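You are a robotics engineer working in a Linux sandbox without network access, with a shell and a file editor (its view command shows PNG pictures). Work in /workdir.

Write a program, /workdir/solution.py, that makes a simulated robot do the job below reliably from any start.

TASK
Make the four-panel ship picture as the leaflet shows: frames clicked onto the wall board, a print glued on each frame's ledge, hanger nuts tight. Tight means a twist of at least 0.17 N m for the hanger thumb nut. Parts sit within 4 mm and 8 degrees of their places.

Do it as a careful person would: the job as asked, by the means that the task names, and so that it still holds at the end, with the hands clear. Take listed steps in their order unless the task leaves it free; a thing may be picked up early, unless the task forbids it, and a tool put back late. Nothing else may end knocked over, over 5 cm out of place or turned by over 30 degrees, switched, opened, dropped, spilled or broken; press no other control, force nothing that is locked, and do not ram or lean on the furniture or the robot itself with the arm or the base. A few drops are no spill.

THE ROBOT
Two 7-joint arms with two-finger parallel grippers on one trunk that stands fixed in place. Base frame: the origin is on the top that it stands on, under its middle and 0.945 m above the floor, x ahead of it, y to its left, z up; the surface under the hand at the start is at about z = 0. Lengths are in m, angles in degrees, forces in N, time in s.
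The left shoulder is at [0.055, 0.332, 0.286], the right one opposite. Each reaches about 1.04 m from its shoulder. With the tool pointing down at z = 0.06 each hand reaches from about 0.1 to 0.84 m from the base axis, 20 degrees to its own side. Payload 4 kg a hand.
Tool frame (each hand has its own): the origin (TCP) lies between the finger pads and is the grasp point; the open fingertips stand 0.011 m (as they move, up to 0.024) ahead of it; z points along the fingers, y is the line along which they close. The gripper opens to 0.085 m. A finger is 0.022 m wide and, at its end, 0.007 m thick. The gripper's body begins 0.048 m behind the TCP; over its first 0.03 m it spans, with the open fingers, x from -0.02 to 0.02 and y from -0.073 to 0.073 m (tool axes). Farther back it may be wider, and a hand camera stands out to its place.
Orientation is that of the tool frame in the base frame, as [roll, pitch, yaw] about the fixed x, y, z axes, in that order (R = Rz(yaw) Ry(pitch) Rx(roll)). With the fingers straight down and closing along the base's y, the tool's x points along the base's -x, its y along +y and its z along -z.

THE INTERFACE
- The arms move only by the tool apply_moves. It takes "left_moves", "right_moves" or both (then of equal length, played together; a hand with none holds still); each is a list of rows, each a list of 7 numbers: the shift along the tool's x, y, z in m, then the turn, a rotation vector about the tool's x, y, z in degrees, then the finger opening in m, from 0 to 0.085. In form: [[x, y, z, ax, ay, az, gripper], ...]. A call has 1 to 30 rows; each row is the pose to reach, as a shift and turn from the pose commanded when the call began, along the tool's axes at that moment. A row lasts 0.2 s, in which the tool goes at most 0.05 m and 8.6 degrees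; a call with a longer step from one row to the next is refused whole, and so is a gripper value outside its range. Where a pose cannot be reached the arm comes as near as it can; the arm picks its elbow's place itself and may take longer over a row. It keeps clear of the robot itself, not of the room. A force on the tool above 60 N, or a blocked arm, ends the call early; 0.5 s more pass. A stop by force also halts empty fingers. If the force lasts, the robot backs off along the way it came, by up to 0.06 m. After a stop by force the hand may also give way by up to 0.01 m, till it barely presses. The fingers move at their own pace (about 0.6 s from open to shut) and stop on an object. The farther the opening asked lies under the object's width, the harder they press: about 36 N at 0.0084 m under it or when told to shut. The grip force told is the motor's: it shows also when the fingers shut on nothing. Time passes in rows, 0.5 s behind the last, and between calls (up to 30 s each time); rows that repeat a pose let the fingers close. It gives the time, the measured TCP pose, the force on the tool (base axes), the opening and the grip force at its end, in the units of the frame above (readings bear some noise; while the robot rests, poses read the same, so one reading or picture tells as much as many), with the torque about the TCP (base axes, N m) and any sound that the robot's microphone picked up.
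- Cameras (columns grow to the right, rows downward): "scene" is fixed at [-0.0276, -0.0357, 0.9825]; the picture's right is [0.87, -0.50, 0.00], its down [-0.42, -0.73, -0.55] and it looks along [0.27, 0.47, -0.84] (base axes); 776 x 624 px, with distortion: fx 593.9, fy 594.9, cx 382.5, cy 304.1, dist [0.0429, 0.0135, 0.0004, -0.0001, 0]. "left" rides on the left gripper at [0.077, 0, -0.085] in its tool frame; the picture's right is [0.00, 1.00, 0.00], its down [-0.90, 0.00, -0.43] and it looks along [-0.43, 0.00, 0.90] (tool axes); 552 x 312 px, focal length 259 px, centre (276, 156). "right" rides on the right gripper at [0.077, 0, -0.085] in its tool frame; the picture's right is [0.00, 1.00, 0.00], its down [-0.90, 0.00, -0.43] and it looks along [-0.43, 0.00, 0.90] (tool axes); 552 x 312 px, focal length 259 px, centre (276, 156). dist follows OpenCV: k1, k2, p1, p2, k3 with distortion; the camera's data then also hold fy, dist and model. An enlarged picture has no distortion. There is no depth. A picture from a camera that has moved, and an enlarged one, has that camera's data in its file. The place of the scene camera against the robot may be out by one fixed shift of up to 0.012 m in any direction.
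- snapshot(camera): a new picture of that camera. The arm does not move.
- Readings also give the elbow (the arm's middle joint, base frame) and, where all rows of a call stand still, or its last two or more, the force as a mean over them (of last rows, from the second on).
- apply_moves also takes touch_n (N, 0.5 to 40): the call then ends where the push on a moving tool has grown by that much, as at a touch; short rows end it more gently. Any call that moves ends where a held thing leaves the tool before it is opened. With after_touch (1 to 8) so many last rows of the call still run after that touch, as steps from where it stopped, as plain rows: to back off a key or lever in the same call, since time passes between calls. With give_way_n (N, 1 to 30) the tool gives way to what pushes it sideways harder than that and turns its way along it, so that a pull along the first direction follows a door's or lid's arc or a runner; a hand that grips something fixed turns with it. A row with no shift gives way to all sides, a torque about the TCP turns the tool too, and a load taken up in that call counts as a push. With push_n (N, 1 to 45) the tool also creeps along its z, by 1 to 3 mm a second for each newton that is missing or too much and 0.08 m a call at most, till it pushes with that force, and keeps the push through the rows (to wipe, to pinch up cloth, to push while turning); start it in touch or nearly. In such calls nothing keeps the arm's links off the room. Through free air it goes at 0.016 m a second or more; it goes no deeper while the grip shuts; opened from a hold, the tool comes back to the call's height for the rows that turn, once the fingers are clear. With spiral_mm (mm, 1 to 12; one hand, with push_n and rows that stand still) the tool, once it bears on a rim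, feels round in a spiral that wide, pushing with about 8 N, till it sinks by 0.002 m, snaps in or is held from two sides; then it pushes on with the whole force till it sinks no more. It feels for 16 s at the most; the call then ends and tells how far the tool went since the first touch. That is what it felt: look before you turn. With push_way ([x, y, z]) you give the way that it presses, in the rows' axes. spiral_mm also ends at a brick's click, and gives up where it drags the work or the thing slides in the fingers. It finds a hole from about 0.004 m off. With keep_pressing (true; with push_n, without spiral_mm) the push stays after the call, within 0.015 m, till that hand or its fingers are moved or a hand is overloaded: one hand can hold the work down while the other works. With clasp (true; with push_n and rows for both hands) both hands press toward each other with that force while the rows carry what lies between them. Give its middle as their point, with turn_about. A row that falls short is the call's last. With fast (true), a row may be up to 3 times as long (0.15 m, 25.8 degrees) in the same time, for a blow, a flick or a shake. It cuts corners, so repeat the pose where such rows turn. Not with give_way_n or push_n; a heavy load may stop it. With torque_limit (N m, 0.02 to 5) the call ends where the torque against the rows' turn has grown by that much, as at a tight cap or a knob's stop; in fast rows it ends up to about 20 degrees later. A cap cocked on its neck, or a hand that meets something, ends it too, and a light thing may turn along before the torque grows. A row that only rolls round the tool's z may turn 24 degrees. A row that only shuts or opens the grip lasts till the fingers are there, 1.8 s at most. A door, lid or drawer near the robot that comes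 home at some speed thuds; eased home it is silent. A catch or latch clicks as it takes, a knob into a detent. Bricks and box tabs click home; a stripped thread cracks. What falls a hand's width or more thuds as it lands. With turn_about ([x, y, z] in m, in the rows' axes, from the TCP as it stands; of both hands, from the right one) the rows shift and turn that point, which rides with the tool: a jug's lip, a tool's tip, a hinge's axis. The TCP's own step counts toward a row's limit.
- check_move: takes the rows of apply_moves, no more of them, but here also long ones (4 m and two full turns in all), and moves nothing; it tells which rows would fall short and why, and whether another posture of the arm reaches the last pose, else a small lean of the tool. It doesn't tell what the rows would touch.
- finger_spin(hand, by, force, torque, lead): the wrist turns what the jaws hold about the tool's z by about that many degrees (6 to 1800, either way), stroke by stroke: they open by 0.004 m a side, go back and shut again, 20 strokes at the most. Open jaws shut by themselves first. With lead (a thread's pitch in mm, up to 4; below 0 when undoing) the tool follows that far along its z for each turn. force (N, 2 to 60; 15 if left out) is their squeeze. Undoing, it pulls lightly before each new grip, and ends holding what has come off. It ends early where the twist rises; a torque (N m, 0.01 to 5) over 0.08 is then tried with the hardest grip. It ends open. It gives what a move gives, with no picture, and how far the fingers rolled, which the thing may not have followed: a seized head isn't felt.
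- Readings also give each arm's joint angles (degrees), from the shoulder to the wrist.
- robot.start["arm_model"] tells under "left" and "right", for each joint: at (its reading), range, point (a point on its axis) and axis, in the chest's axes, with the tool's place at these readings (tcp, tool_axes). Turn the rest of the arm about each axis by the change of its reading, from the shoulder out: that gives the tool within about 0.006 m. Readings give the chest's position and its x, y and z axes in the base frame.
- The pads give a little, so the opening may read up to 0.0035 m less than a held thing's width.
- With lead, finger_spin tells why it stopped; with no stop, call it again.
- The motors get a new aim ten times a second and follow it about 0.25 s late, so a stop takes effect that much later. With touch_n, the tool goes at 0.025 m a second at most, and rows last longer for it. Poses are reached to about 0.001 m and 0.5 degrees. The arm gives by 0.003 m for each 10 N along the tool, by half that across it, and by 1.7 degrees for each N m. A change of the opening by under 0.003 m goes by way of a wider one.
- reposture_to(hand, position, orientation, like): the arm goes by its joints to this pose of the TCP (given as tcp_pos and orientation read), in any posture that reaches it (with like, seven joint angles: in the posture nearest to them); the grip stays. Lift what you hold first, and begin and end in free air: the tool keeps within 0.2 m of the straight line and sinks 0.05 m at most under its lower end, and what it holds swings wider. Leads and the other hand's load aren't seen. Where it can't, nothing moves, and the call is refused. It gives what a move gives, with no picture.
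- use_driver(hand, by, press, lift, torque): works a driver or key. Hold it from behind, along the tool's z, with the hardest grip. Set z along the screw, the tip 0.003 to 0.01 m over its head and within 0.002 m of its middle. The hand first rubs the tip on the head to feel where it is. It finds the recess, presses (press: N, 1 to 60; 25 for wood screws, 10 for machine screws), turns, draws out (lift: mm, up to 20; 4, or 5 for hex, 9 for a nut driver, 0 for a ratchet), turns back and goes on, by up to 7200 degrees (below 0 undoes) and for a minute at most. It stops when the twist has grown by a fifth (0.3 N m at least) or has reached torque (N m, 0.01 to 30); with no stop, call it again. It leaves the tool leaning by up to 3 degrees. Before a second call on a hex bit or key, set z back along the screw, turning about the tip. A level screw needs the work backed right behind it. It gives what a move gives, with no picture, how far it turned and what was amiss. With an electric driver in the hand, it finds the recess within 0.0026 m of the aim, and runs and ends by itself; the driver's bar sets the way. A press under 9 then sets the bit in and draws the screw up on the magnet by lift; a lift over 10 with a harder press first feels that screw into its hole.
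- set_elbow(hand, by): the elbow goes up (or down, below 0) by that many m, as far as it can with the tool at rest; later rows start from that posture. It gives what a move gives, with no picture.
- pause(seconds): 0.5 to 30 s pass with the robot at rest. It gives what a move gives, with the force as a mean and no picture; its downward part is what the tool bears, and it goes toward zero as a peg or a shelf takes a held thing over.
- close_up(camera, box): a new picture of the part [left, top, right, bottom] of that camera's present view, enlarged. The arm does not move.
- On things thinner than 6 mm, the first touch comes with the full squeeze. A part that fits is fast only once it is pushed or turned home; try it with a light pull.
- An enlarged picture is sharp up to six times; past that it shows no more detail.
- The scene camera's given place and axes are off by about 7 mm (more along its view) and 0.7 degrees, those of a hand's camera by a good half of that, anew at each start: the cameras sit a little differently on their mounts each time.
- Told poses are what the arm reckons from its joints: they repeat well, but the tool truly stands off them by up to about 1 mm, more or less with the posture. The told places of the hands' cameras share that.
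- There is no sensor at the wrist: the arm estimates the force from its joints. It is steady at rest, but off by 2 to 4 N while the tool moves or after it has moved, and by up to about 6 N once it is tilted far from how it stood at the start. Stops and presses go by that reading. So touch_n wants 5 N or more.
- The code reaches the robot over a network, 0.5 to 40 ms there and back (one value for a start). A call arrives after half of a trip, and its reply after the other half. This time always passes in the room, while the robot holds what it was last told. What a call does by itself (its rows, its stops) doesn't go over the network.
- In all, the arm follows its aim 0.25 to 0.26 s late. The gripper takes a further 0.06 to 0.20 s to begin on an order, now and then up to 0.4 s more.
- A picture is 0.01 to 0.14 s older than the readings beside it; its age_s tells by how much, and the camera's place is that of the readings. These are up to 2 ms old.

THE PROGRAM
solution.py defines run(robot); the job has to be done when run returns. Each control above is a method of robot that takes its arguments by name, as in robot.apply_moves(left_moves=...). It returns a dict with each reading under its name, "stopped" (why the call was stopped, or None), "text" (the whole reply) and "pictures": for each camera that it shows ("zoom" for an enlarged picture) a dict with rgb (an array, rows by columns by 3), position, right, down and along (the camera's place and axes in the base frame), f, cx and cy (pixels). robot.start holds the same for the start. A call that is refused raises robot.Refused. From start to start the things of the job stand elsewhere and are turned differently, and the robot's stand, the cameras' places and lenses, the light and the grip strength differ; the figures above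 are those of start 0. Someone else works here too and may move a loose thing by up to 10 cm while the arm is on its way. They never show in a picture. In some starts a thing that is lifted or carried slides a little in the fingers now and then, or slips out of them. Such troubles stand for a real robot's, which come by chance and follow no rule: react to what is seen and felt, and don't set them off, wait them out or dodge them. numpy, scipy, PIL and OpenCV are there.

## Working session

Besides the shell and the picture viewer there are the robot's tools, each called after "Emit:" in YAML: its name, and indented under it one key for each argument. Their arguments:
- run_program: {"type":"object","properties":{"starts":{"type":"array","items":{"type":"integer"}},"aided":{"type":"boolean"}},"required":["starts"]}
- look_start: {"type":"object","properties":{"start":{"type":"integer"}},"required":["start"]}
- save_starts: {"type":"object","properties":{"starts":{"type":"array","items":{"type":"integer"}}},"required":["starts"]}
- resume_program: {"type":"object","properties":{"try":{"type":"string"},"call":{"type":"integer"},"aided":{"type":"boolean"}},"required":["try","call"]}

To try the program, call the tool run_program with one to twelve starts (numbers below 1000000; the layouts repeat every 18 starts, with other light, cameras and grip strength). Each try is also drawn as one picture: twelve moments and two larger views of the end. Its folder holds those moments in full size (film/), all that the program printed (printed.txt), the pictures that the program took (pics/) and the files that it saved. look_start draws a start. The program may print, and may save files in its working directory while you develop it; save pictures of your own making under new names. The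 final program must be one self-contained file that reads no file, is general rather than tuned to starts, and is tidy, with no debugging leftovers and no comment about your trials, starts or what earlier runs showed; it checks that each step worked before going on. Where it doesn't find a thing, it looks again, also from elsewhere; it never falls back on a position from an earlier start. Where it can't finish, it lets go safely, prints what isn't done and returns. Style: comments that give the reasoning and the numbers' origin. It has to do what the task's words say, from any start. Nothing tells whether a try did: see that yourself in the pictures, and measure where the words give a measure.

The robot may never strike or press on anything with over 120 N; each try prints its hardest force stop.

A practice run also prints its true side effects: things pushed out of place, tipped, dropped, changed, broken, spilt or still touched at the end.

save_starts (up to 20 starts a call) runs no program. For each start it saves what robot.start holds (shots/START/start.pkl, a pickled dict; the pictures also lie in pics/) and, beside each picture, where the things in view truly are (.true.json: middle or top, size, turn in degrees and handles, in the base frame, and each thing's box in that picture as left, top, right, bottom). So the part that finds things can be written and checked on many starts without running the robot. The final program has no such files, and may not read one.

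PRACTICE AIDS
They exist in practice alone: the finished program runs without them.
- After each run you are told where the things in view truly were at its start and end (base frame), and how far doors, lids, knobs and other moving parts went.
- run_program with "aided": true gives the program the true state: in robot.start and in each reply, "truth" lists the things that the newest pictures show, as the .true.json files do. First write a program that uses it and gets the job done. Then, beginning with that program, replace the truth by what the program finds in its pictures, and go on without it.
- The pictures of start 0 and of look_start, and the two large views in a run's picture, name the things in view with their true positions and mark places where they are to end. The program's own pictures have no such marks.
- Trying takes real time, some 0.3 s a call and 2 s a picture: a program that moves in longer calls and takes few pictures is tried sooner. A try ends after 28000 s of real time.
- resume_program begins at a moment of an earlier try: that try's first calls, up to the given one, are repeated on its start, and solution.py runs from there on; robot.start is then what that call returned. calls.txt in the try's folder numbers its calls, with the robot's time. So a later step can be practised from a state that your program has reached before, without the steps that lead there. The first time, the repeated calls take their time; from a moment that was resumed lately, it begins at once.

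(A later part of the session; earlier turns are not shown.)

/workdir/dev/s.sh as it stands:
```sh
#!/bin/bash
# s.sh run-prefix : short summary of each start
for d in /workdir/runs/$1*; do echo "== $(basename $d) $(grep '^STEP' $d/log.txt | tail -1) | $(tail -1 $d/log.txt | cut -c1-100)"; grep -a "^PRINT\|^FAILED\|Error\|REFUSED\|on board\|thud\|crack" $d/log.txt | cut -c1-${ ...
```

Emit:
run_program:
  starts: [198,206,199,202,204,205,208,209,210,212,213,214]
  aided: true

```text
start 198: the program ran to its end; ended at 1255 s after 625 calls; force stops 0; side effects: none; picture: runs/042_start198/film.png
truly, at the start (base frame, m): wall board middle [0.318, 0.5, 0.015], turned -90.0 degrees; rock print middle [0.482, 0.13, 0.021], turned -92.0 degrees; bow print middle [0.318, 0.135, 0.021], turned -92.0 degrees; stern print middle [0.479, 0.04, 0.021], turned -92.0 degrees; wave print middle [0.315, 0.045, 0.021], turned -92.0 degrees; brass wall hanger middle [0.133, 0.565, 0.002], turned 54.0 degrees; brass wall hanger middle [0.171, 0.74, 0.002], turned -70.0 degrees; small box frame middle [0.228, 0.851, 0.011], turned -123.0 degrees; small box frame middle [0.379, 0.996, 0.011], turned -2.0 degrees; small box frame middle [0.495, 0.797, 0.011], turned -86.0 degrees; small box frame middle [0.505, 0.951, 0.011], turned 4.0 degrees; hanger thumb nut middle [0.134, 0.235, 0.007], turned -34.0 degrees; hanger thumb nut middle [0.186, 0.298, 0.007], turned 174.0 degrees; print rest middle [0.398, 0.087, 0.009], turned -92.0 degrees; small glue bottle middle [0.381, 0.228, 0.063], turned -95.0 degrees; fourth turn button middle [0.336, -0.137, 0.026], turned to 0.0 degrees (shut 0.0, open 110.0)
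truly, at the end (base frame, m): wall board middle [0.317, 0.501, 0.015], turned -90.0 degrees; rock print middle [0.279, 0.642, 0.041], turned -95.0 degrees; bow print middle [0.3, 0.546, 0.034], turned -90.0 degrees; stern print middle [0.299, 0.456, 0.034], turned -90.0 degrees; wave print middle [0.298, 0.368, 0.034], turned -90.0 degrees; brass wall hanger middle [0.133, 0.565, 0.002], turned 54.0 degrees; brass wall hanger middle [0.171, 0.74, 0.002], turned -70.0 degrees; small box frame middle [0.299, 0.546, 0.025], turned -90.0 degrees; small box frame middle [0.298, 0.368, 0.025], turned 90.0 degrees; small box frame middle [0.279, 0.641, 0.032], turned -95.0 degrees; small box frame middle [0.298, 0.457, 0.025], turned 90.0 degrees; hanger thumb nut middle [0.134, 0.235, 0.007], turned -34.0 degrees; hanger thumb nut middle [0.186, 0.298, 0.007], turned 174.0 degrees; hanger rest middle [0.32, 0.732, 0.005], turned 0.0 degrees; ship picture leaflet middle [0.533, 0.455, 0.133], turned -90.0 degrees; small glue bottle middle [0.382, 0.227, 0.063], turned -87.0 degrees
truly, parts that move: fourth turn button turns from 0 (shut) to 110 (open) degrees: 0 at the start, 0 to 0 on the way, 0 at the end; second turn button turns from 0 (shut) to 110 (open) degrees: 0 at the start, 0 to 0 on the way, 0 at the end; first turn button turns from 0 (shut) to 110 (open) degrees: 0 at the start, 0 to 0 on the way, 0 at the end; sixth turn button turns from 0 (shut) to 110 (open) degrees: 0 at the start, 0 to 0 on the way, 0 at the end; third turn button turns from 0 (shut) to 110 (open) degrees: 0 at the start, 0 to 0 on the way, 0 at the end; fifth turn button turns from 0 (shut) to 110 (open) degrees: 0 at the start, 0 to 0 on the way, 0 at the end

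start 206: the program ran to its end; ended at 1452 s after 682 calls; force stops 0; side effects: none; picture: runs/042_start206/film.png
truly, at the start (base frame, m): wall board middle [0.268, 0.45, 0.015], turned -90.0 degrees; rock print middle [0.422, 0.139, 0.021], turned -89.0 degrees; bow print middle [0.258, 0.136, 0.021], turned -89.0 degrees; stern print middle [0.424, 0.049, 0.021], turned -89.0 degrees; wave print middle [0.26, 0.046, 0.021], turned -89.0 degrees; brass wall hanger middle [0.034, 0.64, 0.002], turned -179.0 degrees; brass wall hanger middle [0.375, 0.692, 0.002], turned 67.0 degrees; small box frame middle [0.236, 0.757, 0.011], turned -97.0 degrees; small box frame middle [0.17, 0.955, 0.011], turned -136.0 degrees; small box frame middle [0.42, 0.769, 0.011], turned -90.0 degrees; small box frame middle [0.368, 0.891, 0.011], turned 65.0 degrees; hanger thumb nut middle [0.106, 0.426, 0.007], turned 14.0 degrees; hanger thumb nut middle [0.453, -0.064, 0.007], turned 114.0 degrees; hanger rest middle [0.27, 0.682, 0.005], turned 0.0 degrees; print rest middle [0.341, 0.092, 0.009], turned -89.0 degrees; small glue bottle middle [0.317, 0.218, 0.063], turned -93.0 degrees
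truly, at the end (base frame, m): wall board middle [0.268, 0.447, 0.015], turned -90.0 degrees; rock print middle [0.25, 0.58, 0.034], turned -90.0 degrees; bow print middle [0.249, 0.492, 0.034], turned -90.0 degrees; stern print middle [0.25, 0.403, 0.034], turned -89.0 degrees; wave print middle [0.276, 0.305, 0.04], turned -96.0 degrees; brass wall hanger middle [0.034, 0.64, 0.002], turned -179.0 degrees; brass wall hanger middle [0.375, 0.692, 0.002], turned 67.0 degrees; small box frame middle [0.25, 0.58, 0.025], turned -90.0 degrees; small box frame middle [0.276, 0.306, 0.032], turned -96.0 degrees; small box frame middle [0.25, 0.491, 0.025], turned -90.0 degrees; small box frame middle [0.25, 0.402, 0.025], turned 90.0 degrees; hanger thumb nut middle [0.106, 0.426, 0.007], turned 14.0 degrees; hanger thumb nut middle [0.453, -0.064, 0.007], turned 114.0 degrees; small glue bottle middle [0.314, 0.221, 0.063], turned -155.0 degrees; print rest middle [0.341, 0.101, 0.009], turned -88.0 degrees; ship picture leaflet middle [0.489, 0.45, 0.133], turned -90.0 degrees
truly, parts that move: second turn button turns from 0 (shut) to 110 (open) degrees: 0 at the start, 0 to 0 on the way, 0 at the end; sixth turn button turns from 0 (shut) to 110 (open) degrees: 0 at the start, 0 to 0 on the way, 0 at the end; first turn button turns from 0 (shut) to 110 (open) degrees: 0 at the start, 0 to 0 on the way, 0 at the end; fourth turn button turns from 0 (shut) to 110 (open) degrees: 0 at the start, 0 to 0 on the way, 0 at the end; fifth turn button turns from 0 (shut) to 110 (open) degrees: 0 at the start, 0 to 0 on the way, 0 at the end; third turn button turns from 0 (shut) to 110 (open) degrees: 0 at the start, 0 to 0 on the way, 0 at the end

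start 199: the program ran to its end; ended at 1720 s after 880 calls; force stops 0; side effects: none; picture: runs/042_start199/film.png
truly, at the start (base frame, m): wall board middle [0.309, 0.459, 0.015], turned -89.0 degrees; rock print middle [0.395, 0.125, 0.021], turned -93.0 degrees; bow print middle [0.231, 0.133, 0.021], turned -93.0 degrees; stern print middle [0.39, 0.035, 0.021], turned -93.0 degrees; wave print middle [0.226, 0.044, 0.021], turned -93.0 degrees; brass wall hanger middle [0.069, 0.732, 0.002], turned 105.0 degrees; brass wall hanger middle [0.347, 0.691, 0.012], turned 125.0 degrees; small box frame middle [0.28, 0.767, 0.011], turned -88.0 degrees; small box frame middle [0.182, 0.932, 0.011], turned -27.0 degrees; small box frame middle [0.494, 0.778, 0.011], turned -88.0 degrees; small box frame middle [0.497, 0.914, 0.011], turned -100.0 degrees; hanger thumb nut middle [0.239, 0.216, 0.007], turned -174.0 degrees; hanger thumb nut middle [0.136, 0.243, 0.007], turned -21.0 degrees; ship picture leaflet middle [0.534, 0.44, 0.133], turned -93.0 degrees; hanger rest middle [0.32, 0.682, 0.005], turned 0.0 degrees; print rest middle [0.31, 0.084, 0.009], turned -93.0 degrees
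truly, at the end (base frame, m): wall board middle [0.31, 0.46, 0.015], turned -89.0 degrees; rock print middle [0.29, 0.593, 0.034], turned -89.0 degrees; bow print middle [0.291, 0.504, 0.034], turned -89.0 degrees; stern print middle [0.293, 0.415, 0.034], turned -89.0 degrees; wave print middle [0.294, 0.326, 0.034], turned -89.0 degrees; brass wall hanger middle [0.406, 0.341, 0.016], turned -90.0 degrees; brass wall hanger middle [0.402, 0.581, 0.016], turned -90.0 degrees; small box frame middle [0.29, 0.593, 0.025], turned -89.0 degrees; small box frame middle [0.293, 0.415, 0.025], turned 91.0 degrees; small box frame middle [0.291, 0.504, 0.025], turned 91.0 degrees; small box frame middle [0.294, 0.326, 0.025], turned 91.0 degrees; hanger thumb nut middle [0.398, 0.581, 0.025], turned -58.0 degrees; hanger thumb nut middle [0.402, 0.341, 0.025], turned 154.0 degrees; hanger rest middle [0.32, 0.682, 0.005], turned 0.0 degrees; first turn button middle [0.336, -0.373, 0.026], turned to 0.0 degrees (shut 0.0, open 110.0)
truly, parts that move: second turn button turns from 0 (shut) to 110 (open) degrees: 0 at the start, 0 to 0 on the way, 0 at the end; first turn button turns from 0 (shut) to 110 (open) degrees: 0 at the start, 0 to 0 on the way, 0 at the end; sixth turn button turns from 0 (shut) to 110 (open) degrees: 0 at the start, 0 to 0 on the way, 0 at the end; fourth turn button turns from 0 (shut) to 110 (open) degrees: 0 at the start, 0 to 0 on the way, 0 at the end; fifth turn button turns from 0 (shut) to 110 (open) degrees: 0 at the start, 0 to 0 on the way, 0 at the end; third turn button turns from 0 (shut) to 110 (open) degrees: 0 at the start, 0 to 0 on the way, 0 at the end

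start 202: the program ran to its end; ended at 1075 s after 519 calls; force stops 0; side effects: none; picture: runs/042_start202/film.png
truly, at the start (base frame, m): wall board middle [0.268, 0.5, 0.015], turned -90.0 degrees; rock print middle [0.395, 0.146, 0.021], turned -87.0 degrees; bow print middle [0.232, 0.139, 0.021], turned -87.0 degrees; stern print middle [0.399, 0.057, 0.021], turned -87.0 degrees; wave print middle [0.236, 0.049, 0.021], turned -87.0 degrees; brass wall hanger middle [0.107, 0.683, 0.002], turned 120.0 degrees; brass wall hanger middle [0.1, 0.978, 0.002], turned -106.0 degrees; small box frame middle [0.058, 0.783, 0.011], turned -86.0 degrees; small box frame middle [0.149, 0.884, 0.011], turned -91.0 degrees; small box frame middle [0.416, 0.806, 0.011], turned 85.0 degrees; small box frame middle [0.372, 0.947, 0.011], turned -113.0 degrees; hanger thumb nut middle [0.05, 0.476, 0.007], turned -96.0 degrees; hanger thumb nut middle [0.234, 0.254, 0.007], turned -53.0 degrees; ship picture leaflet middle [0.491, 0.495, 0.133], turned -90.0 degrees; print rest middle [0.315, 0.098, 0.009], turned -87.0 degrees; small glue bottle middle [0.346, 0.243, 0.063], turned -98.0 degrees
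truly, at the end (base frame, m): wall board middle [0.269, 0.501, 0.015], turned -90.0 degrees; rock print middle [0.251, 0.635, 0.034], turned -89.0 degrees; bow print middle [0.251, 0.546, 0.034], turned -90.0 degrees; stern print middle [0.251, 0.457, 0.034], turned -90.0 degrees; wave print middle [0.222, 0.218, 0.01], turned -96.0 degrees; brass wall hanger middle [0.107, 0.683, 0.002], turned 120.0 degrees; brass wall hanger middle [0.1, 0.978, 0.002], turned -106.0 degrees; small box frame middle [0.251, 0.546, 0.025], turned -90.0 degrees; small box frame middle [0.251, 0.457, 0.025], turned -90.0 degrees; small box frame middle [0.251, 0.635, 0.025], turned 90.0 degrees; small box frame middle [0.251, 0.368, 0.025], turned 90.0 degrees; hanger thumb nut middle [0.05, 0.476, 0.007], turned -96.0 degrees; hanger thumb nut middle [0.234, 0.254, 0.007], turned -53.0 degrees; hanger rest middle [0.27, 0.732, 0.005], turned 0.0 degrees; ship picture leaflet middle [0.491, 0.495, 0.133], turned -90.0 degrees; small glue bottle middle [0.341, 0.837, 0.063], turned -72.0 degrees
truly, parts that move: second turn button turns from 0 (shut) to 110 (open) degrees: 0 at the start, 0 to 0 on the way, 0 at the end; sixth turn button turns from 0 (shut) to 110 (open) degrees: 0 at the start, 0 to 0 on the way, 0 at the end; fourth turn button turns from 0 (shut) to 110 (open) degrees: 0 at the start, 0 to 0 on the way, 0 at the end; first turn button turns from 0 (shut) to 110 (open) degrees: 0 at the start, 0 to 0 on the way, 0 at the end; fifth turn button turns from 0 (shut) to 110 (open) degrees: 0 at the start, 0 to 0 on the way, 0 at the end; third turn button turns from 0 (shut) to 110 (open) degrees: 0 at the start, 0 to 0 on the way, 0 at the end

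start 204: the program ran to its end; ended at 1772 s after 899 calls; force stops 0; side effects: none; picture: runs/042_start204/film.png
truly, at the start (base frame, m): wall board middle [0.18, 0.545, 0.015], turned -180.0 degrees; rock print middle [0.34, 0.162, 0.021], turned -95.0 degrees; bow print middle [0.176, 0.176, 0.021], turned -95.0 degrees; stern print middle [0.332, 0.072, 0.021], turned -95.0 degrees; wave print middle [0.169, 0.086, 0.021], turned -95.0 degrees; brass wall hanger middle [0.176, 0.692, 0.012], turned 99.0 degrees; brass wall hanger middle [0.238, 0.786, 0.002], turned -102.0 degrees; small box frame middle [0.097, 0.794, 0.011], turned -92.0 degrees; small box frame middle [0.182, 0.967, 0.011], turned -173.0 degrees; small box frame middle [0.438, 0.826, 0.011], turned -84.0 degrees; small box frame middle [0.326, 0.986, 0.011], turned 154.0 degrees; hanger thumb nut middle [0.209, 0.382, 0.007], turned 50.0 degrees; hanger thumb nut middle [0.259, 0.295, 0.007], turned -168.0 degrees; print rest middle [0.254, 0.124, 0.009], turned -95.0 degrees; fifth turn button middle [0.365, -0.137, 0.026], turned to 0.0 degrees (shut 0.0, open 110.0); small glue bottle middle [0.336, 0.289, 0.063], turned -71.0 degrees
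truly, at the end (base frame, m): wall board middle [0.182, 0.547, 0.015], turned 180.0 degrees; rock print middle [0.316, 0.564, 0.034], turned 180.0 degrees; bow print middle [0.226, 0.565, 0.034], turned -180.0 degrees; stern print middle [0.137, 0.564, 0.034], turned -180.0 degrees; wave print middle [0.049, 0.564, 0.034], turned -180.0 degrees; brass wall hanger middle [0.302, 0.452, 0.016], turned 180.0 degrees; brass wall hanger middle [0.062, 0.453, 0.016], turned 180.0 degrees; small box frame middle [0.226, 0.564, 0.025], turned 180.0 degrees; small box frame middle [0.137, 0.565, 0.025], turned 0.0 degrees; small box frame middle [0.315, 0.564, 0.025], turned 180.0 degrees; small box frame middle [0.048, 0.565, 0.025], turned 0.0 degrees; hanger thumb nut middle [0.302, 0.456, 0.025], turned 90.0 degrees; hanger thumb nut middle [0.062, 0.457, 0.025], turned -28.0 degrees; hanger rest middle [0.243, 0.71, 0.005], turned 11.0 degrees; ship picture leaflet middle [0.486, 0.466, 0.133], turned -88.0 degrees
truly, parts that move: fifth turn button turns from 0 (shut) to 110 (open) degrees: 0 at the start, 0 to 0 on the way, 0 at the end; second turn button turns from 0 (shut) to 110 (open) degrees: 0 at the start, 0 to 0 on the way, 0 at the end; sixth turn button turns from 0 (shut) to 110 (open) degrees: 0 at the start, 0 to 0 on the way, 0 at the end; first turn button turns from 0 (shut) to 110 (open) degrees: 0 at the start, 0 to 0 on the way, 0 at the end; fourth turn button turns from 0 (shut) to 110 (open) degrees: 0 at the start, 0 to 0 on the way, 0 at the end; third turn button turns from 0 (shut) to 110 (open) degrees: 0 at the start, 0 to 0 on the way, 0 at the end

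start 205: the program ran to its end; ended at 1745 s after 861 calls; force stops 0; side effects: none; picture: runs/042_start205/film.png
truly, at the start (base frame, m): wall board middle [0.298, 0.486, 0.015], turned 89.0 degrees; rock print middle [0.481, 0.169, 0.021], turned -90.0 degrees; bow print middle [0.317, 0.17, 0.021], turned -90.0 degrees; stern print middle [0.481, 0.079, 0.021], turned -90.0 degrees; wave print middle [0.317, 0.08, 0.021], turned -90.0 degrees; brass wall hanger middle [0.161, 0.737, 0.002], turned -17.0 degrees; brass wall hanger middle [0.133, 0.614, 0.002], turned -26.0 degrees; small box frame middle [0.28, 0.817, 0.011], turned -88.0 degrees; small box frame middle [0.102, 0.915, 0.011], turned -111.0 degrees; small box frame middle [0.47, 0.848, 0.011], turned -82.0 degrees; small box frame middle [0.442, 1.011, 0.011], turned -125.0 degrees; hanger thumb nut middle [0.281, 0.249, 0.007], turned -11.0 degrees; hanger thumb nut middle [0.169, 0.121, 0.007], turned 16.0 degrees; print rest middle [0.399, 0.124, 0.009], turned -90.0 degrees; fifth turn button middle [0.415, -0.137, 0.026], turned to 0.0 degrees (shut 0.0, open 110.0); fourth turn button middle [0.336, -0.137, 0.026], turned to 0.0 degrees (shut 0.0, open 110.0)
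truly, at the end (base frame, m): wall board middle [0.299, 0.485, 0.015], turned 89.0 degrees; rock print middle [0.315, 0.35, 0.034], turned 89.0 degrees; bow print middle [0.316, 0.44, 0.034], turned 89.0 degrees; stern print middle [0.317, 0.53, 0.034], turned 89.0 degrees; wave print middle [0.319, 0.618, 0.034], turned 89.0 degrees; brass wall hanger middle [0.207, 0.607, 0.016], turned 88.0 degrees; brass wall hanger middle [0.203, 0.365, 0.016], turned 89.0 degrees; small box frame middle [0.314, 0.351, 0.025], turned -91.0 degrees; small box frame middle [0.317, 0.529, 0.025], turned -91.0 degrees; small box frame middle [0.316, 0.44, 0.025], turned 89.0 degrees; small box frame middle [0.319, 0.618, 0.025], turned -91.0 degrees; hanger thumb nut middle [0.207, 0.366, 0.025], turned 81.0 degrees; hanger thumb nut middle [0.21, 0.606, 0.025], turned 80.0 degrees; hanger rest middle [0.32, 0.732, 0.005], turned 0.0 degrees
truly, parts that move: fifth turn button turns from 0 (shut) to 110 (open) degrees: 0 at the start, 0 to 0 on the way, 0 at the end; fourth turn button turns from 0 (shut) to 110 (open) degrees: 0 at the start, 0 to 0 on the way, 0 at the end; second turn button turns from 0 (shut) to 110 (open) degrees: 0 at the start, 0 to 0 on the way, 0 at the end; first turn button turns from 0 (shut) to 110 (open) degrees: 0 at the start, 0 to 0 on the way, 0 at the end; sixth turn button turns from 0 (shut) to 110 (open) degrees: 0 at the start, 0 to 0 on the way, 0 at the end

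start 208: the program ran to its end; ended at 1672 s after 822 calls; force stops 0; side effects: none; picture: runs/042_start208/film.png
truly, at the start (base frame, m): wall board middle [0.315, 0.436, 0.015], turned -89.0 degrees; rock print middle [0.425, 0.13, 0.021], turned -88.0 degrees; bow print middle [0.261, 0.126, 0.021], turned -88.0 degrees; stern print middle [0.427, 0.04, 0.021], turned -88.0 degrees; wave print middle [0.263, 0.036, 0.021], turned -88.0 degrees; brass wall hanger middle [0.079, 0.658, 0.002], turned -86.0 degrees; brass wall hanger middle [0.36, 0.679, 0.012], turned 27.0 degrees; small box frame middle [0.224, 0.753, 0.011], turned -90.0 degrees; small box frame middle [0.266, 0.9, 0.011], turned -106.0 degrees; small box frame middle [0.402, 0.786, 0.011], turned -90.0 degrees; small box frame middle [0.451, 0.951, 0.011], turned 79.0 degrees; hanger thumb nut middle [0.143, 0.408, 0.007], turned -8.0 degrees; hanger thumb nut middle [0.43, -0.085, 0.007], turned 77.0 degrees; print rest middle [0.344, 0.083, 0.009], turned -88.0 degrees; small glue bottle middle [0.37, 0.21, 0.063], turned -100.0 degrees; fourth turn button middle [0.336, -0.187, 0.026], turned to 0.0 degrees (shut 0.0, open 110.0)
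truly, at the end (base frame, m): wall board middle [0.316, 0.435, 0.015], turned -90.0 degrees; rock print middle [0.296, 0.569, 0.034], turned -90.0 degrees; bow print middle [0.297, 0.48, 0.034], turned -89.0 degrees; stern print middle [0.299, 0.39, 0.034], turned -90.0 degrees; wave print middle [0.299, 0.302, 0.034], turned -90.0 degrees; brass wall hanger middle [0.411, 0.316, 0.016], turned -90.0 degrees; brass wall hanger middle [0.409, 0.556, 0.016], turned -90.0 degrees; small box frame middle [0.297, 0.569, 0.025], turned -90.0 degrees; small box frame middle [0.298, 0.391, 0.025], turned -90.0 degrees; small box frame middle [0.297, 0.48, 0.025], turned -90.0 degrees; small box frame middle [0.299, 0.302, 0.025], turned -90.0 degrees; hanger thumb nut middle [0.405, 0.556, 0.025], turned 6.0 degrees; hanger thumb nut middle [0.406, 0.316, 0.025], turned 64.0 degrees; hanger rest middle [0.297, 0.67, 0.005], turned 13.0 degrees
truly, parts that move: fourth turn button turns from 0 (shut) to 110 (open) degrees: 0 at the start, 0 to 0 on the way, 0 at the end; second turn button turns from 0 (shut) to 110 (open) degrees: 0 at the start, 0 to 0 on the way, 0 at the end; sixth turn button turns from 0 (shut) to 110 (open) degrees: 0 at the start, 0 to 0 on the way, 0 at the end; third turn button turns from 0 (shut) to 110 (open) degrees: 0 at the start, 0 to 0 on the way, 0 at the end; fifth turn button turns from 0 (shut) to 110 (open) degrees: 0 at the start, 0 to 0 on the way, 0 at the end

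start 209: the program ran to its end; ended at 1663 s after 838 calls; force stops 0; side effects: none; picture: runs/042_start209/film.png
truly, at the start (base frame, m): wall board middle [0.222, 0.515, 0.015], turned 1.0 degrees; rock print middle [0.429, 0.165, 0.021], turned -91.0 degrees; bow print middle [0.265, 0.168, 0.021], turned -91.0 degrees; stern print middle [0.427, 0.075, 0.021], turned -91.0 degrees; wave print middle [0.263, 0.078, 0.021], turned -91.0 degrees; brass wall hanger middle [0.224, 0.731, 0.008], turned -77.0 degrees; brass wall hanger middle [0.182, 0.673, 0.002], turned 114.0 degrees; small box frame middle [0.241, 0.814, 0.011], turned 77.0 degrees; small box frame middle [0.242, 0.98, 0.011], turned 103.0 degrees; small box frame middle [0.452, 0.819, 0.011], turned -97.0 degrees; small box frame middle [0.486, 0.982, 0.011], turned 40.0 degrees; hanger thumb nut middle [0.362, 0.34, 0.007], turned -137.0 degrees; hanger thumb nut middle [0.361, -0.053, 0.007], turned -164.0 degrees; print rest middle [0.346, 0.122, 0.009], turned -91.0 degrees; fourth turn button middle [0.336, -0.137, 0.026], turned to 0.0 degrees (shut 0.0, open 110.0); fifth turn button middle [0.415, -0.137, 0.026], turned to 0.0 degrees (shut 0.0, open 110.0)
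truly, at the end (base frame, m): wall board middle [0.222, 0.515, 0.015], turned 0.0 degrees; rock print middle [0.088, 0.497, 0.034], turned -1.0 degrees; bow print middle [0.177, 0.497, 0.034], turned 0.0 degrees; stern print middle [0.266, 0.497, 0.034], turned 0.0 degrees; wave print middle [0.356, 0.497, 0.034], turned 0.0 degrees; brass wall hanger middle [0.342, 0.609, 0.016], turned 0.0 degrees; brass wall hanger middle [0.102, 0.608, 0.016], turned 0.0 degrees; small box frame middle [0.089, 0.496, 0.025], turned -180.0 degrees; small box frame middle [0.267, 0.497, 0.025], turned 0.0 degrees; small box frame middle [0.178, 0.497, 0.025], turned -180.0 degrees; small box frame middle [0.356, 0.498, 0.025], turned 0.0 degrees; hanger thumb nut middle [0.102, 0.605, 0.025], turned -157.0 degrees; hanger thumb nut middle [0.342, 0.606, 0.025], turned -99.0 degrees; hanger rest middle [0.32, 0.732, 0.005], turned 0.0 degrees
truly, parts that move: fourth turn button turns from 0 (shut) to 110 (open) degrees: 0 at the start, 0 to 0 on the way, 0 at the end; fifth turn button turns from 0 (shut) to 110 (open) degrees: 0 at the start, 0 to 0 on the way, 0 at the end; second turn button turns from 0 (shut) to 110 (open) degrees: 0 at the start, 0 to 0 on the way, 0 at the end; first turn button turns from 0 (shut) to 110 (open) degrees: 0 at the start, 0 to 0 on the way, 0 at the end; sixth turn button turns from 0 (shut) to 110 (open) degrees: 0 at the start, 0 to 0 on the way, 0 at the end

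start 210: the program ran to its end; ended at 2098 s after 1080 calls; force stops 0; side effects: none; picture: runs/042_start210/film.png
truly, at the start (base frame, m): wall board middle [0.213, -0.089, 0.015], turned -85.0 degrees; rock print middle [0.453, -0.419, 0.021], turned -90.0 degrees; bow print middle [0.289, -0.42, 0.021], turned -90.0 degrees; stern print middle [0.454, -0.509, 0.021], turned -90.0 degrees; wave print middle [0.29, -0.51, 0.021], turned -90.0 degrees; brass wall hanger middle [0.289, 0.282, 0.002], turned 90.0 degrees; brass wall hanger middle [0.336, 0.135, 0.012], turned -92.0 degrees; small box frame middle [0.123, 0.172, 0.011], turned -99.0 degrees; small box frame middle [0.207, 0.361, 0.011], turned -80.0 degrees; small box frame middle [0.43, 0.216, 0.011], turned -83.0 degrees; small box frame middle [0.492, 0.358, 0.011], turned -1.0 degrees; hanger thumb nut middle [0.052, -0.252, 0.007], turned -155.0 degrees; hanger thumb nut middle [0.472, -0.599, 0.007], turned 156.0 degrees; ship picture leaflet middle [0.533, -0.113, 0.133], turned -87.0 degrees; fifth turn button middle [0.415, -0.737, 0.026], turned to 0.0 degrees (shut 0.0, open 110.0); print rest middle [0.371, -0.464, 0.009], turned -90.0 degrees
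truly, at the end (base frame, m): wall board middle [0.213, -0.087, 0.015], turned -85.0 degrees; rock print middle [0.183, 0.044, 0.036], turned -85.0 degrees; bow print middle [0.191, -0.045, 0.034], turned -85.0 degrees; stern print middle [0.2, -0.133, 0.034], turned -84.0 degrees; wave print middle [0.208, -0.222, 0.034], turned -85.0 degrees; brass wall hanger middle [0.318, -0.197, 0.016], turned -83.0 degrees; brass wall hanger middle [0.294, 0.041, 0.016], turned -84.0 degrees; small box frame middle [0.182, 0.044, 0.025], turned 95.0 degrees; small box frame middle [0.199, -0.133, 0.025], turned -85.0 degrees; small box frame middle [0.191, -0.045, 0.025], turned -85.0 degrees; small box frame middle [0.208, -0.222, 0.025], turned -85.0 degrees; hanger thumb nut middle [0.314, -0.198, 0.025], turned -120.0 degrees; hanger thumb nut middle [0.291, 0.041, 0.025], turned -121.0 degrees; print rest middle [0.371, -0.464, 0.009], turned -90.0 degrees; long walnut moulding middle [0.365, -0.739, 0.011], turned 0.0 degrees
truly, parts that move: fifth turn button turns from 0 (shut) to 110 (open) degrees: 0 at the start, 0 to 0 on the way, 0 at the end; fourth turn button turns from 0 (shut) to 110 (open) degrees: 0 at the start, 0 to 0 on the way, 0 at the end

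start 212: the program ran to its end; ended at 1706 s after 887 calls; force stops 0; side effects: none; picture: runs/042_start212/film.png
truly, at the start (base frame, m): wall board middle [0.324, 0.198, 0.015], turned -91.0 degrees; rock print middle [0.416, -0.173, 0.021], turned -86.0 degrees; bow print middle [0.252, -0.184, 0.021], turned -86.0 degrees; stern print middle [0.422, -0.262, 0.021], turned -86.0 degrees; wave print middle [0.258, -0.274, 0.021], turned -86.0 degrees; brass wall hanger middle [0.318, 0.441, 0.012], turned -91.0 degrees; small box frame middle [0.28, 0.517, 0.011], turned -88.0 degrees; small box frame middle [0.224, 0.682, 0.011], turned -52.0 degrees; small box frame middle [0.472, 0.537, 0.011], turned -90.0 degrees; small box frame middle [0.414, 0.703, 0.011], turned -21.0 degrees; hanger thumb nut middle [0.203, -0.034, 0.007], turned 120.0 degrees; hanger thumb nut middle [0.093, 0.1, 0.007], turned -35.0 degrees; small glue bottle middle [0.418, -0.06, 0.063], turned -85.0 degrees; ship picture leaflet middle [0.541, 0.207, 0.133], turned -90.0 degrees; print rest middle [0.337, -0.223, 0.009], turned -86.0 degrees; hanger rest middle [0.275, 0.442, 0.005], turned -1.0 degrees
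truly, at the end (base frame, m): wall board middle [0.324, 0.197, 0.015], turned -91.0 degrees; rock print middle [0.308, 0.331, 0.034], turned -91.0 degrees; bow print middle [0.307, 0.242, 0.034], turned -91.0 degrees; stern print middle [0.306, 0.153, 0.034], turned -91.0 degrees; wave print middle [0.305, 0.063, 0.034], turned -91.0 degrees; brass wall hanger middle [0.416, 0.075, 0.016], turned -92.0 degrees; brass wall hanger middle [0.42, 0.315, 0.016], turned -92.0 degrees; small box frame middle [0.309, 0.331, 0.025], turned -91.0 degrees; small box frame middle [0.305, 0.153, 0.025], turned -91.0 degrees; small box frame middle [0.307, 0.242, 0.025], turned -91.0 degrees; small box frame middle [0.304, 0.064, 0.025], turned -91.0 degrees; hanger thumb nut middle [0.412, 0.076, 0.025], turned 64.0 degrees; hanger thumb nut middle [0.416, 0.315, 0.025], turned 66.0 degrees; hanger rest middle [0.275, 0.442, 0.005], turned -1.0 degrees; long walnut moulding middle [0.365, -0.625, 0.011], turned 0.0 degrees; long walnut moulding middle [0.365, -0.439, 0.011], turned 0.0 degrees
truly, parts that move: fourth turn button turns from 0 (shut) to 110 (open) degrees: 0 at the start, 0 to 0 on the way, 0 at the end; fifth turn button turns from 0 (shut) to 110 (open) degrees: 0 at the start, 0 to 0 on the way, 0 at the end; third turn button turns from 0 (shut) to 110 (open) degrees: 0 at the start, 0 to 0 on the way, 0 at the end

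start 213: the program ran to its end; ended at 1695 s after 883 calls; force stops 0; side effects: none; picture: runs/042_start213/film.png
truly, at the start (base frame, m): wall board middle [0.317, 0.49, 0.015], turned -91.0 degrees; rock print middle [0.457, 0.175, 0.021], turned -90.0 degrees; bow print middle [0.293, 0.175, 0.021], turned -90.0 degrees; stern print middle [0.457, 0.085, 0.021], turned -90.0 degrees; wave print middle [0.293, 0.085, 0.021], turned -90.0 degrees; brass wall hanger middle [0.117, 0.559, 0.002], turned -161.0 degrees; brass wall hanger middle [0.096, 0.632, 0.002], turned -23.0 degrees; small box frame middle [0.215, 0.83, 0.011], turned -78.0 degrees; small box frame middle [0.277, 0.984, 0.011], turned -12.0 degrees; small box frame middle [0.456, 0.814, 0.011], turned -93.0 degrees; small box frame middle [0.474, 0.993, 0.011], turned -164.0 degrees; hanger thumb nut middle [0.156, 0.358, 0.007], turned -106.0 degrees; hanger thumb nut middle [0.458, 0.002, 0.007], turned -66.0 degrees; print rest middle [0.375, 0.13, 0.009], turned -90.0 degrees; ship picture leaflet middle [0.543, 0.523, 0.133], turned -90.0 degrees; small glue bottle middle [0.341, 0.262, 0.063], turned -83.0 degrees
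truly, at the end (base frame, m): wall board middle [0.061, 0.826, 0.015], turned -63.0 degrees; rock print middle [-0.015, 0.937, 0.034], turned -63.0 degrees; bow print middle [0.025, 0.857, 0.034], turned -63.0 degrees; stern print middle [0.065, 0.779, 0.034], turned -64.0 degrees; wave print middle [0.106, 0.699, 0.034], turned -63.0 degrees; brass wall hanger middle [0.09, 0.976, 0.016], turned -64.0 degrees; brass wall hanger middle [0.199, 0.761, 0.016], turned -65.0 degrees; small box frame middle [-0.015, 0.937, 0.025], turned -63.0 degrees; small box frame middle [0.065, 0.779, 0.025], turned 117.0 degrees; small box frame middle [0.025, 0.858, 0.025], turned -63.0 degrees; small box frame middle [0.106, 0.699, 0.025], turned -63.0 degrees; hanger thumb nut middle [0.087, 0.974, 0.025], turned 175.0 degrees; hanger thumb nut middle [0.196, 0.76, 0.025], turned -34.0 degrees; hanger rest middle [0.32, 0.732, 0.005], turned 0.0 degrees
truly, parts that move: second turn button turns from 0 (shut) to 110 (open) degrees: 0 at the start, 0 to 0 on the way, 0 at the end; fourth turn button turns from 0 (shut) to 110 (open) degrees: 0 at the start, 0 to 0 on the way, 0 at the end; sixth turn button turns from 0 (shut) to 110 (open) degrees: 0 at the start, 0 to 0 on the way, 0 at the end; fifth turn button turns from 0 (shut) to 110 (open) degrees: 0 at the start, 0 to 0 on the way, 0 at the end

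start 214: the program ran to its end; ended at 1710 s after 866 calls; force stops 0; side effects: none; picture: runs/042_start214/film.png
truly, at the start (base frame, m): wall board middle [0.318, 0.5, 0.015], turned -90.0 degrees; rock print middle [0.401, 0.14, 0.021], turned -78.0 degrees; bow print middle [0.24, 0.107, 0.021], turned -78.0 degrees; stern print middle [0.419, 0.052, 0.021], turned -78.0 degrees; wave print middle [0.258, 0.019, 0.021], turned -78.0 degrees; brass wall hanger middle [0.083, 0.526, 0.002], turned -88.0 degrees; brass wall hanger middle [0.258, 0.971, 0.002], turned -63.0 degrees; small box frame middle [0.25, 0.801, 0.011], turned -90.0 degrees; small box frame middle [0.121, 0.953, 0.011], turned 35.0 degrees; small box frame middle [0.503, 0.769, 0.011], turned -90.0 degrees; small box frame middle [0.48, 0.965, 0.011], turned -77.0 degrees; hanger thumb nut middle [0.165, 0.507, 0.007], turned 147.0 degrees; hanger thumb nut middle [0.156, 0.274, 0.007], turned -165.0 degrees; print rest middle [0.329, 0.08, 0.009], turned -78.0 degrees; small glue bottle middle [0.349, 0.252, 0.063], turned -111.0 degrees; fourth turn button middle [0.336, -0.137, 0.026], turned to 0.0 degrees (shut 0.0, open 110.0)
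truly, at the end (base frame, m): wall board middle [0.318, 0.501, 0.015], turned -90.0 degrees; rock print middle [0.3, 0.634, 0.034], turned -90.0 degrees; bow print middle [0.299, 0.546, 0.034], turned -90.0 degrees; stern print middle [0.301, 0.457, 0.034], turned -90.0 degrees; wave print middle [0.3, 0.368, 0.034], turned -90.0 degrees; brass wall hanger middle [0.412, 0.622, 0.016], turned -90.0 degrees; brass wall hanger middle [0.413, 0.382, 0.016], turned -90.0 degrees; small box frame middle [0.3, 0.635, 0.025], turned -90.0 degrees; small box frame middle [0.3, 0.457, 0.025], turned 90.0 degrees; small box frame middle [0.3, 0.546, 0.025], turned 90.0 degrees; small box frame middle [0.3, 0.368, 0.025], turned 90.0 degrees; hanger thumb nut middle [0.408, 0.621, 0.025], turned -142.0 degrees; hanger thumb nut middle [0.408, 0.381, 0.025], turned 34.0 degrees; hanger rest middle [0.32, 0.732, 0.005], turned 0.0 degrees
truly, parts that move: fourth turn button turns from 0 (shut) to 110 (open) degrees: 0 at the start, 0 to 0 on the way, 0 at the end; second turn button turns from 0 (shut) to 110 (open) degrees: 0 at the start, 0 to 0 on the way, 0 at the end; sixth turn button turns from 0 (shut) to 110 (open) degrees: 0 at the start, 0 to 0 on the way, 0 at the end; fifth turn button turns from 0 (shut) to 110 (open) degrees: 0 at the start, 0 to 0 on the way, 0 at the end; third turn button turns from 0 (shut) to 110 (open) degrees: 0 at the start, 0 to 0 on the way, 0 at the end
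```

```bash
cd /workdir; dev/s.sh 042 200 | head -150
```

```text
== 042_start198 STEP 13 put on hanger 1 call 535 t 1069 |    TRUTH [('wall board', [0.317, 0.501, 0.015], -90.0, 0)]
PRINT click on frame 1: the frame is not where it was
PRINT click on frame 3: the left arm was stopped: stopped in row 3 (left hand): the held thing left the tool; the commanded pose is now the measured one
   REFUSED reposture_to it found no way there; nothing moved
   REFUSED reposture_to it found no way there; nothing moved
    ~on board: [('rock', -134, -18, 34, 0, 0), ('bow', -45, -17, 34, 0, 0), ('stern', 45, -18, 34, 0, 0), ('wave', 133, -19, 34, 0, 0), ('box', -45, -18, 25, 0, 0), ('box', 133, -18, 25, -180, 0), ('b
   REFUSED reposture_to it found no way there; nothing moved
   REFUSED reposture_to it found no way there; nothing moved
   REFUSED reposture_to it found no way there; nothing moved
== 042_start199 STEP 19 leave the glue in its place call 872 t 1707 | END 20 20
   REFUSED reposture_to it found no way there; nothing moved
   REFUSED reposture_to it found no way there; nothing moved
    ~on board: [('rock', -133, -18, 34, 0, 0), ('bow', -44, -18, 34, 0, 0), ('stern', 45, -18, 34, 0, 0), ('wave', 134, -18, 34, 0, 0), ('wall', 121, 94, 16, -1, 0), ('wall', -119, 94, 16, -1, 0), ('b
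== 042_start202 STEP 11 glue on the wave print call 449 t 930 | END 11 20
   REFUSED reposture_to it found no way there; nothing moved
   REFUSED reposture_to it found no way there; nothing moved
PRINT glue on the wave print: the left arm was stopped: stopped (left hand): the held thing left the tool; the commanded pose is now the measured one
PRINT glue on the wave print: the wave print is out of reach
PRINT glue on the wave print: the wave print is out of reach
PRINT glue on the wave print: the wave print is out of reach
PRINT glue on the wave print: the wave print is out of reach
PRINT glue on the wave print: the wave print is out of reach
PRINT glue on the wave print: the wave print is out of reach
PRINT glue on the wave print: the wave print is out of reach
FAILED
    ~on board: [('rock', -134, -18, 34, 1, 0), ('bow', -45, -18, 34, 0, 0), ('stern', 44, -18, 34, 0, 0), ('box', -45, -18, 25, 0, 0), ('box', 44, -18, 25, 0, 0), ('box', -134, -18, 25, -180, 0), ('bo
== 042_start204 STEP 19 leave the glue in its place call 887 t 1764 | END 20 20
   REFUSED reposture_to it found no way there; nothing moved
   REFUSED reposture_to it found no way there; nothing moved
   REFUSED reposture_to it found no way there; nothing moved
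   REFUSED reposture_to it found no way there; nothing moved
   REFUSED reposture_to it found no way there; nothing moved
   REFUSED reposture_to it found no way there; nothing moved
   REFUSED reposture_to it found no way there; nothing moved
   REFUSED reposture_to it found no way there; nothing moved
    ~on board: [('rock', -134, -17, 34, 0, 0), ('bow', -44, -18, 34, 0, 0), ('stern', 45, -17, 34, 0, 1), ('wave', 133, -17, 34, 0, 0), ('wall', -120, 95, 16, 0, 0), ('wall', 120, 94, 16, 0, 0), ('box
== 042_start205 STEP 19 leave the glue in its place call 853 t 1736 | END 20 20
   REFUSED reposture_to it found no way there; nothing moved
   REFUSED reposture_to it found no way there; nothing moved
   REFUSED reposture_to it found no way there; nothing moved
   REFUSED reposture_to it found no way there; nothing moved
    ~on board: [('rock', -135, -18, 34, 0, 0), ('bow', -45, -18, 34, 0, 1), ('stern', 45, -17, 34, 0, 0), ('wave', 133, -18, 34, 0, 0), ('wall', 120, 94, 16, -1, 0), ('wall', -122, 94, 16, 0, 0), ('bo
== 042_start206 STEP 13 put on hanger 1 call 609 t 1292 |    TRUTH [('wall board', [0.268, 0.447, 0.015], -90.0, 0)]
PRINT click on frame 3: the frame is not where it was
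   REFUSED reposture_to it found no way there; nothing moved
   REFUSED reposture_to it found no way there; nothing moved
   REFUSED reposture_to it found no way there; nothing moved
  #420 r t=873 repost dq=49  p=[359.9, 157.3, 165.3] f=[-0.4, 1.6, 0.1] w=32.4 gf=0.0 tz=0.15 q=[34, 43, 2, 96, -67, 60, 91] ['heard: thud', 'stopped (right hand): the held thing left the tool; the co
PRINT glue on the stern print: the right arm was stopped: stopped (right hand): the held thing left the tool; the commanded pose is now the measured one
   REFUSED reposture_to it found no way there; nothing moved
   REFUSED reposture_to it found no way there; nothing moved
    ~on board: [('rock', -133, -18, 34, 0, 0), ('bow', -44, -19, 34, 0, 0), ('stern', 44, -18, 34, 0, 0), ('wave', 134, -18, 34, 0, 0), ('box', -133, -18, 25, 0, 0), ('box', 134, -18, 25, 0, 0), ('box
   REFUSED reposture_to it found no way there; nothing moved
   REFUSED reposture_to it found no way there; nothing moved
  #671 r t=1452 repost dq=8  p=[265.1, 283.5, 262.2] f=[-2.2, 2.6, -4.1] w=0.0 gf=26.5 tz=0.18 q=[59, 42, -15, 56, -2, 72, 121] ['heard: thud', 'stopped (right hand): the held thing left the tool; the
== 042_start208 STEP 19 leave the glue in its place call 815 t 1658 | END 20 20
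   REFUSED reposture_to it found no way there; nothing moved
   REFUSED reposture_to it found no way there; nothing moved
    ~on board: [('rock', -134, -20, 34, 0, 0), ('bow', -45, -19, 34, 1, 0), ('stern', 45, -17, 34, 0, 0), ('wave', 133, -17, 34, 0, 0), ('wall', 119, 95, 16, 0, 0), ('wall', -121, 93, 16, 0, 0), ('box
== 042_start209 STEP 19 leave the glue in its place call 830 t 1658 | END 20 20
PRINT click on frame 4: the frame is not where it was
   REFUSED reposture_to it found no way there; nothing moved
   REFUSED reposture_to it found no way there; nothing moved
   REFUSED reposture_to it found no way there; nothing moved
   REFUSED reposture_to it found no way there; nothing moved
    ~on board: [('rock', -134, -18, 34, -1, 0), ('bow', -45, -18, 34, 0, 0), ('stern', 44, -18, 34, 0, 0), ('wave', 134, -18, 34, 0, 0), ('wall', 120, 94, 16, 0, 0), ('wall', -120, 93, 16, 0, 0), ('bo
== 042_start210 STEP 19 leave the glue in its place call 1074 t 2086 | END 20 20
    ~on board: [('rock', -133, -18, 36, 0, 3), ('bow', -44, -18, 34, 0, 0), ('stern', 45, -17, 34, 1, 0), ('wave', 134, -17, 34, 0, 0), ('wall', 119, 95, 16, 2, 0), ('wall', -120, 92, 16, 1, 0), ('box
== 042_start212 STEP 19 leave the glue in its place call 879 t 1695 | END 20 20
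   REFUSED reposture_to it found no way there; nothing moved
   REFUSED reposture_to it found no way there; nothing moved
    ~on board: [('rock', -134, -18, 34, 0, 0), ('bow', -45, -18, 34, 0, 0), ('stern', 44, -17, 34, 0, 0), ('wave', 134, -17, 34, 0, 0), ('wall', 120, 94, 16, -1, 0), ('wall', -120, 94, 16, -1, 0), ('b
== 042_start213 STEP 19 leave the glue in its place call 875 t 1690 | END 20 20
   REFUSED reposture_to it found no way there; nothing moved
   REFUSED reposture_to it found no way there; nothing moved
   REFUSED reposture_to it found no way there; nothing moved
   REFUSED reposture_to it found no way there; nothing moved
PRINT put on hanger 2: the hanger has slipped
PRINT put on nut 2: the left arm was stopped: stopped (left hand): the held thing left the tool; the commanded pose is now the measured one
    ~on board: [('rock', -133, -17, 34, 0, 0), ('bow', -44, -18, 34, 0, 0), ('stern', 44, -18, 34, -1, 0), ('wave', 134, -18, 34, 0, 0), ('wall', -120, 94, 16, -1, 0), ('wall', 121, 93, 16, -2, 0), ('
== 042_start214 STEP 19 leave the glue in its place call 858 t 1697 | END 20 20
PRINT click on frame 2: the frame is not where it was
   REFUSED reposture_to it found no way there; nothing moved
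   REFUSED reposture_to it found no way there; nothing moved
   REFUSED reposture_to it found no way there; nothing moved
   REFUSED reposture_to it found no way there; nothing moved
    ~on board: [('rock', -133, -18, 34, 0, 0), ('bow', -45, -19, 34, 0, 0), ('stern', 44, -17, 34, 0, 0), ('wave', 133, -18, 34, 0, 0), ('wall', -121, 94, 16, 0, 0), ('wall', 119, 95, 16, 0, 0), ('box
```

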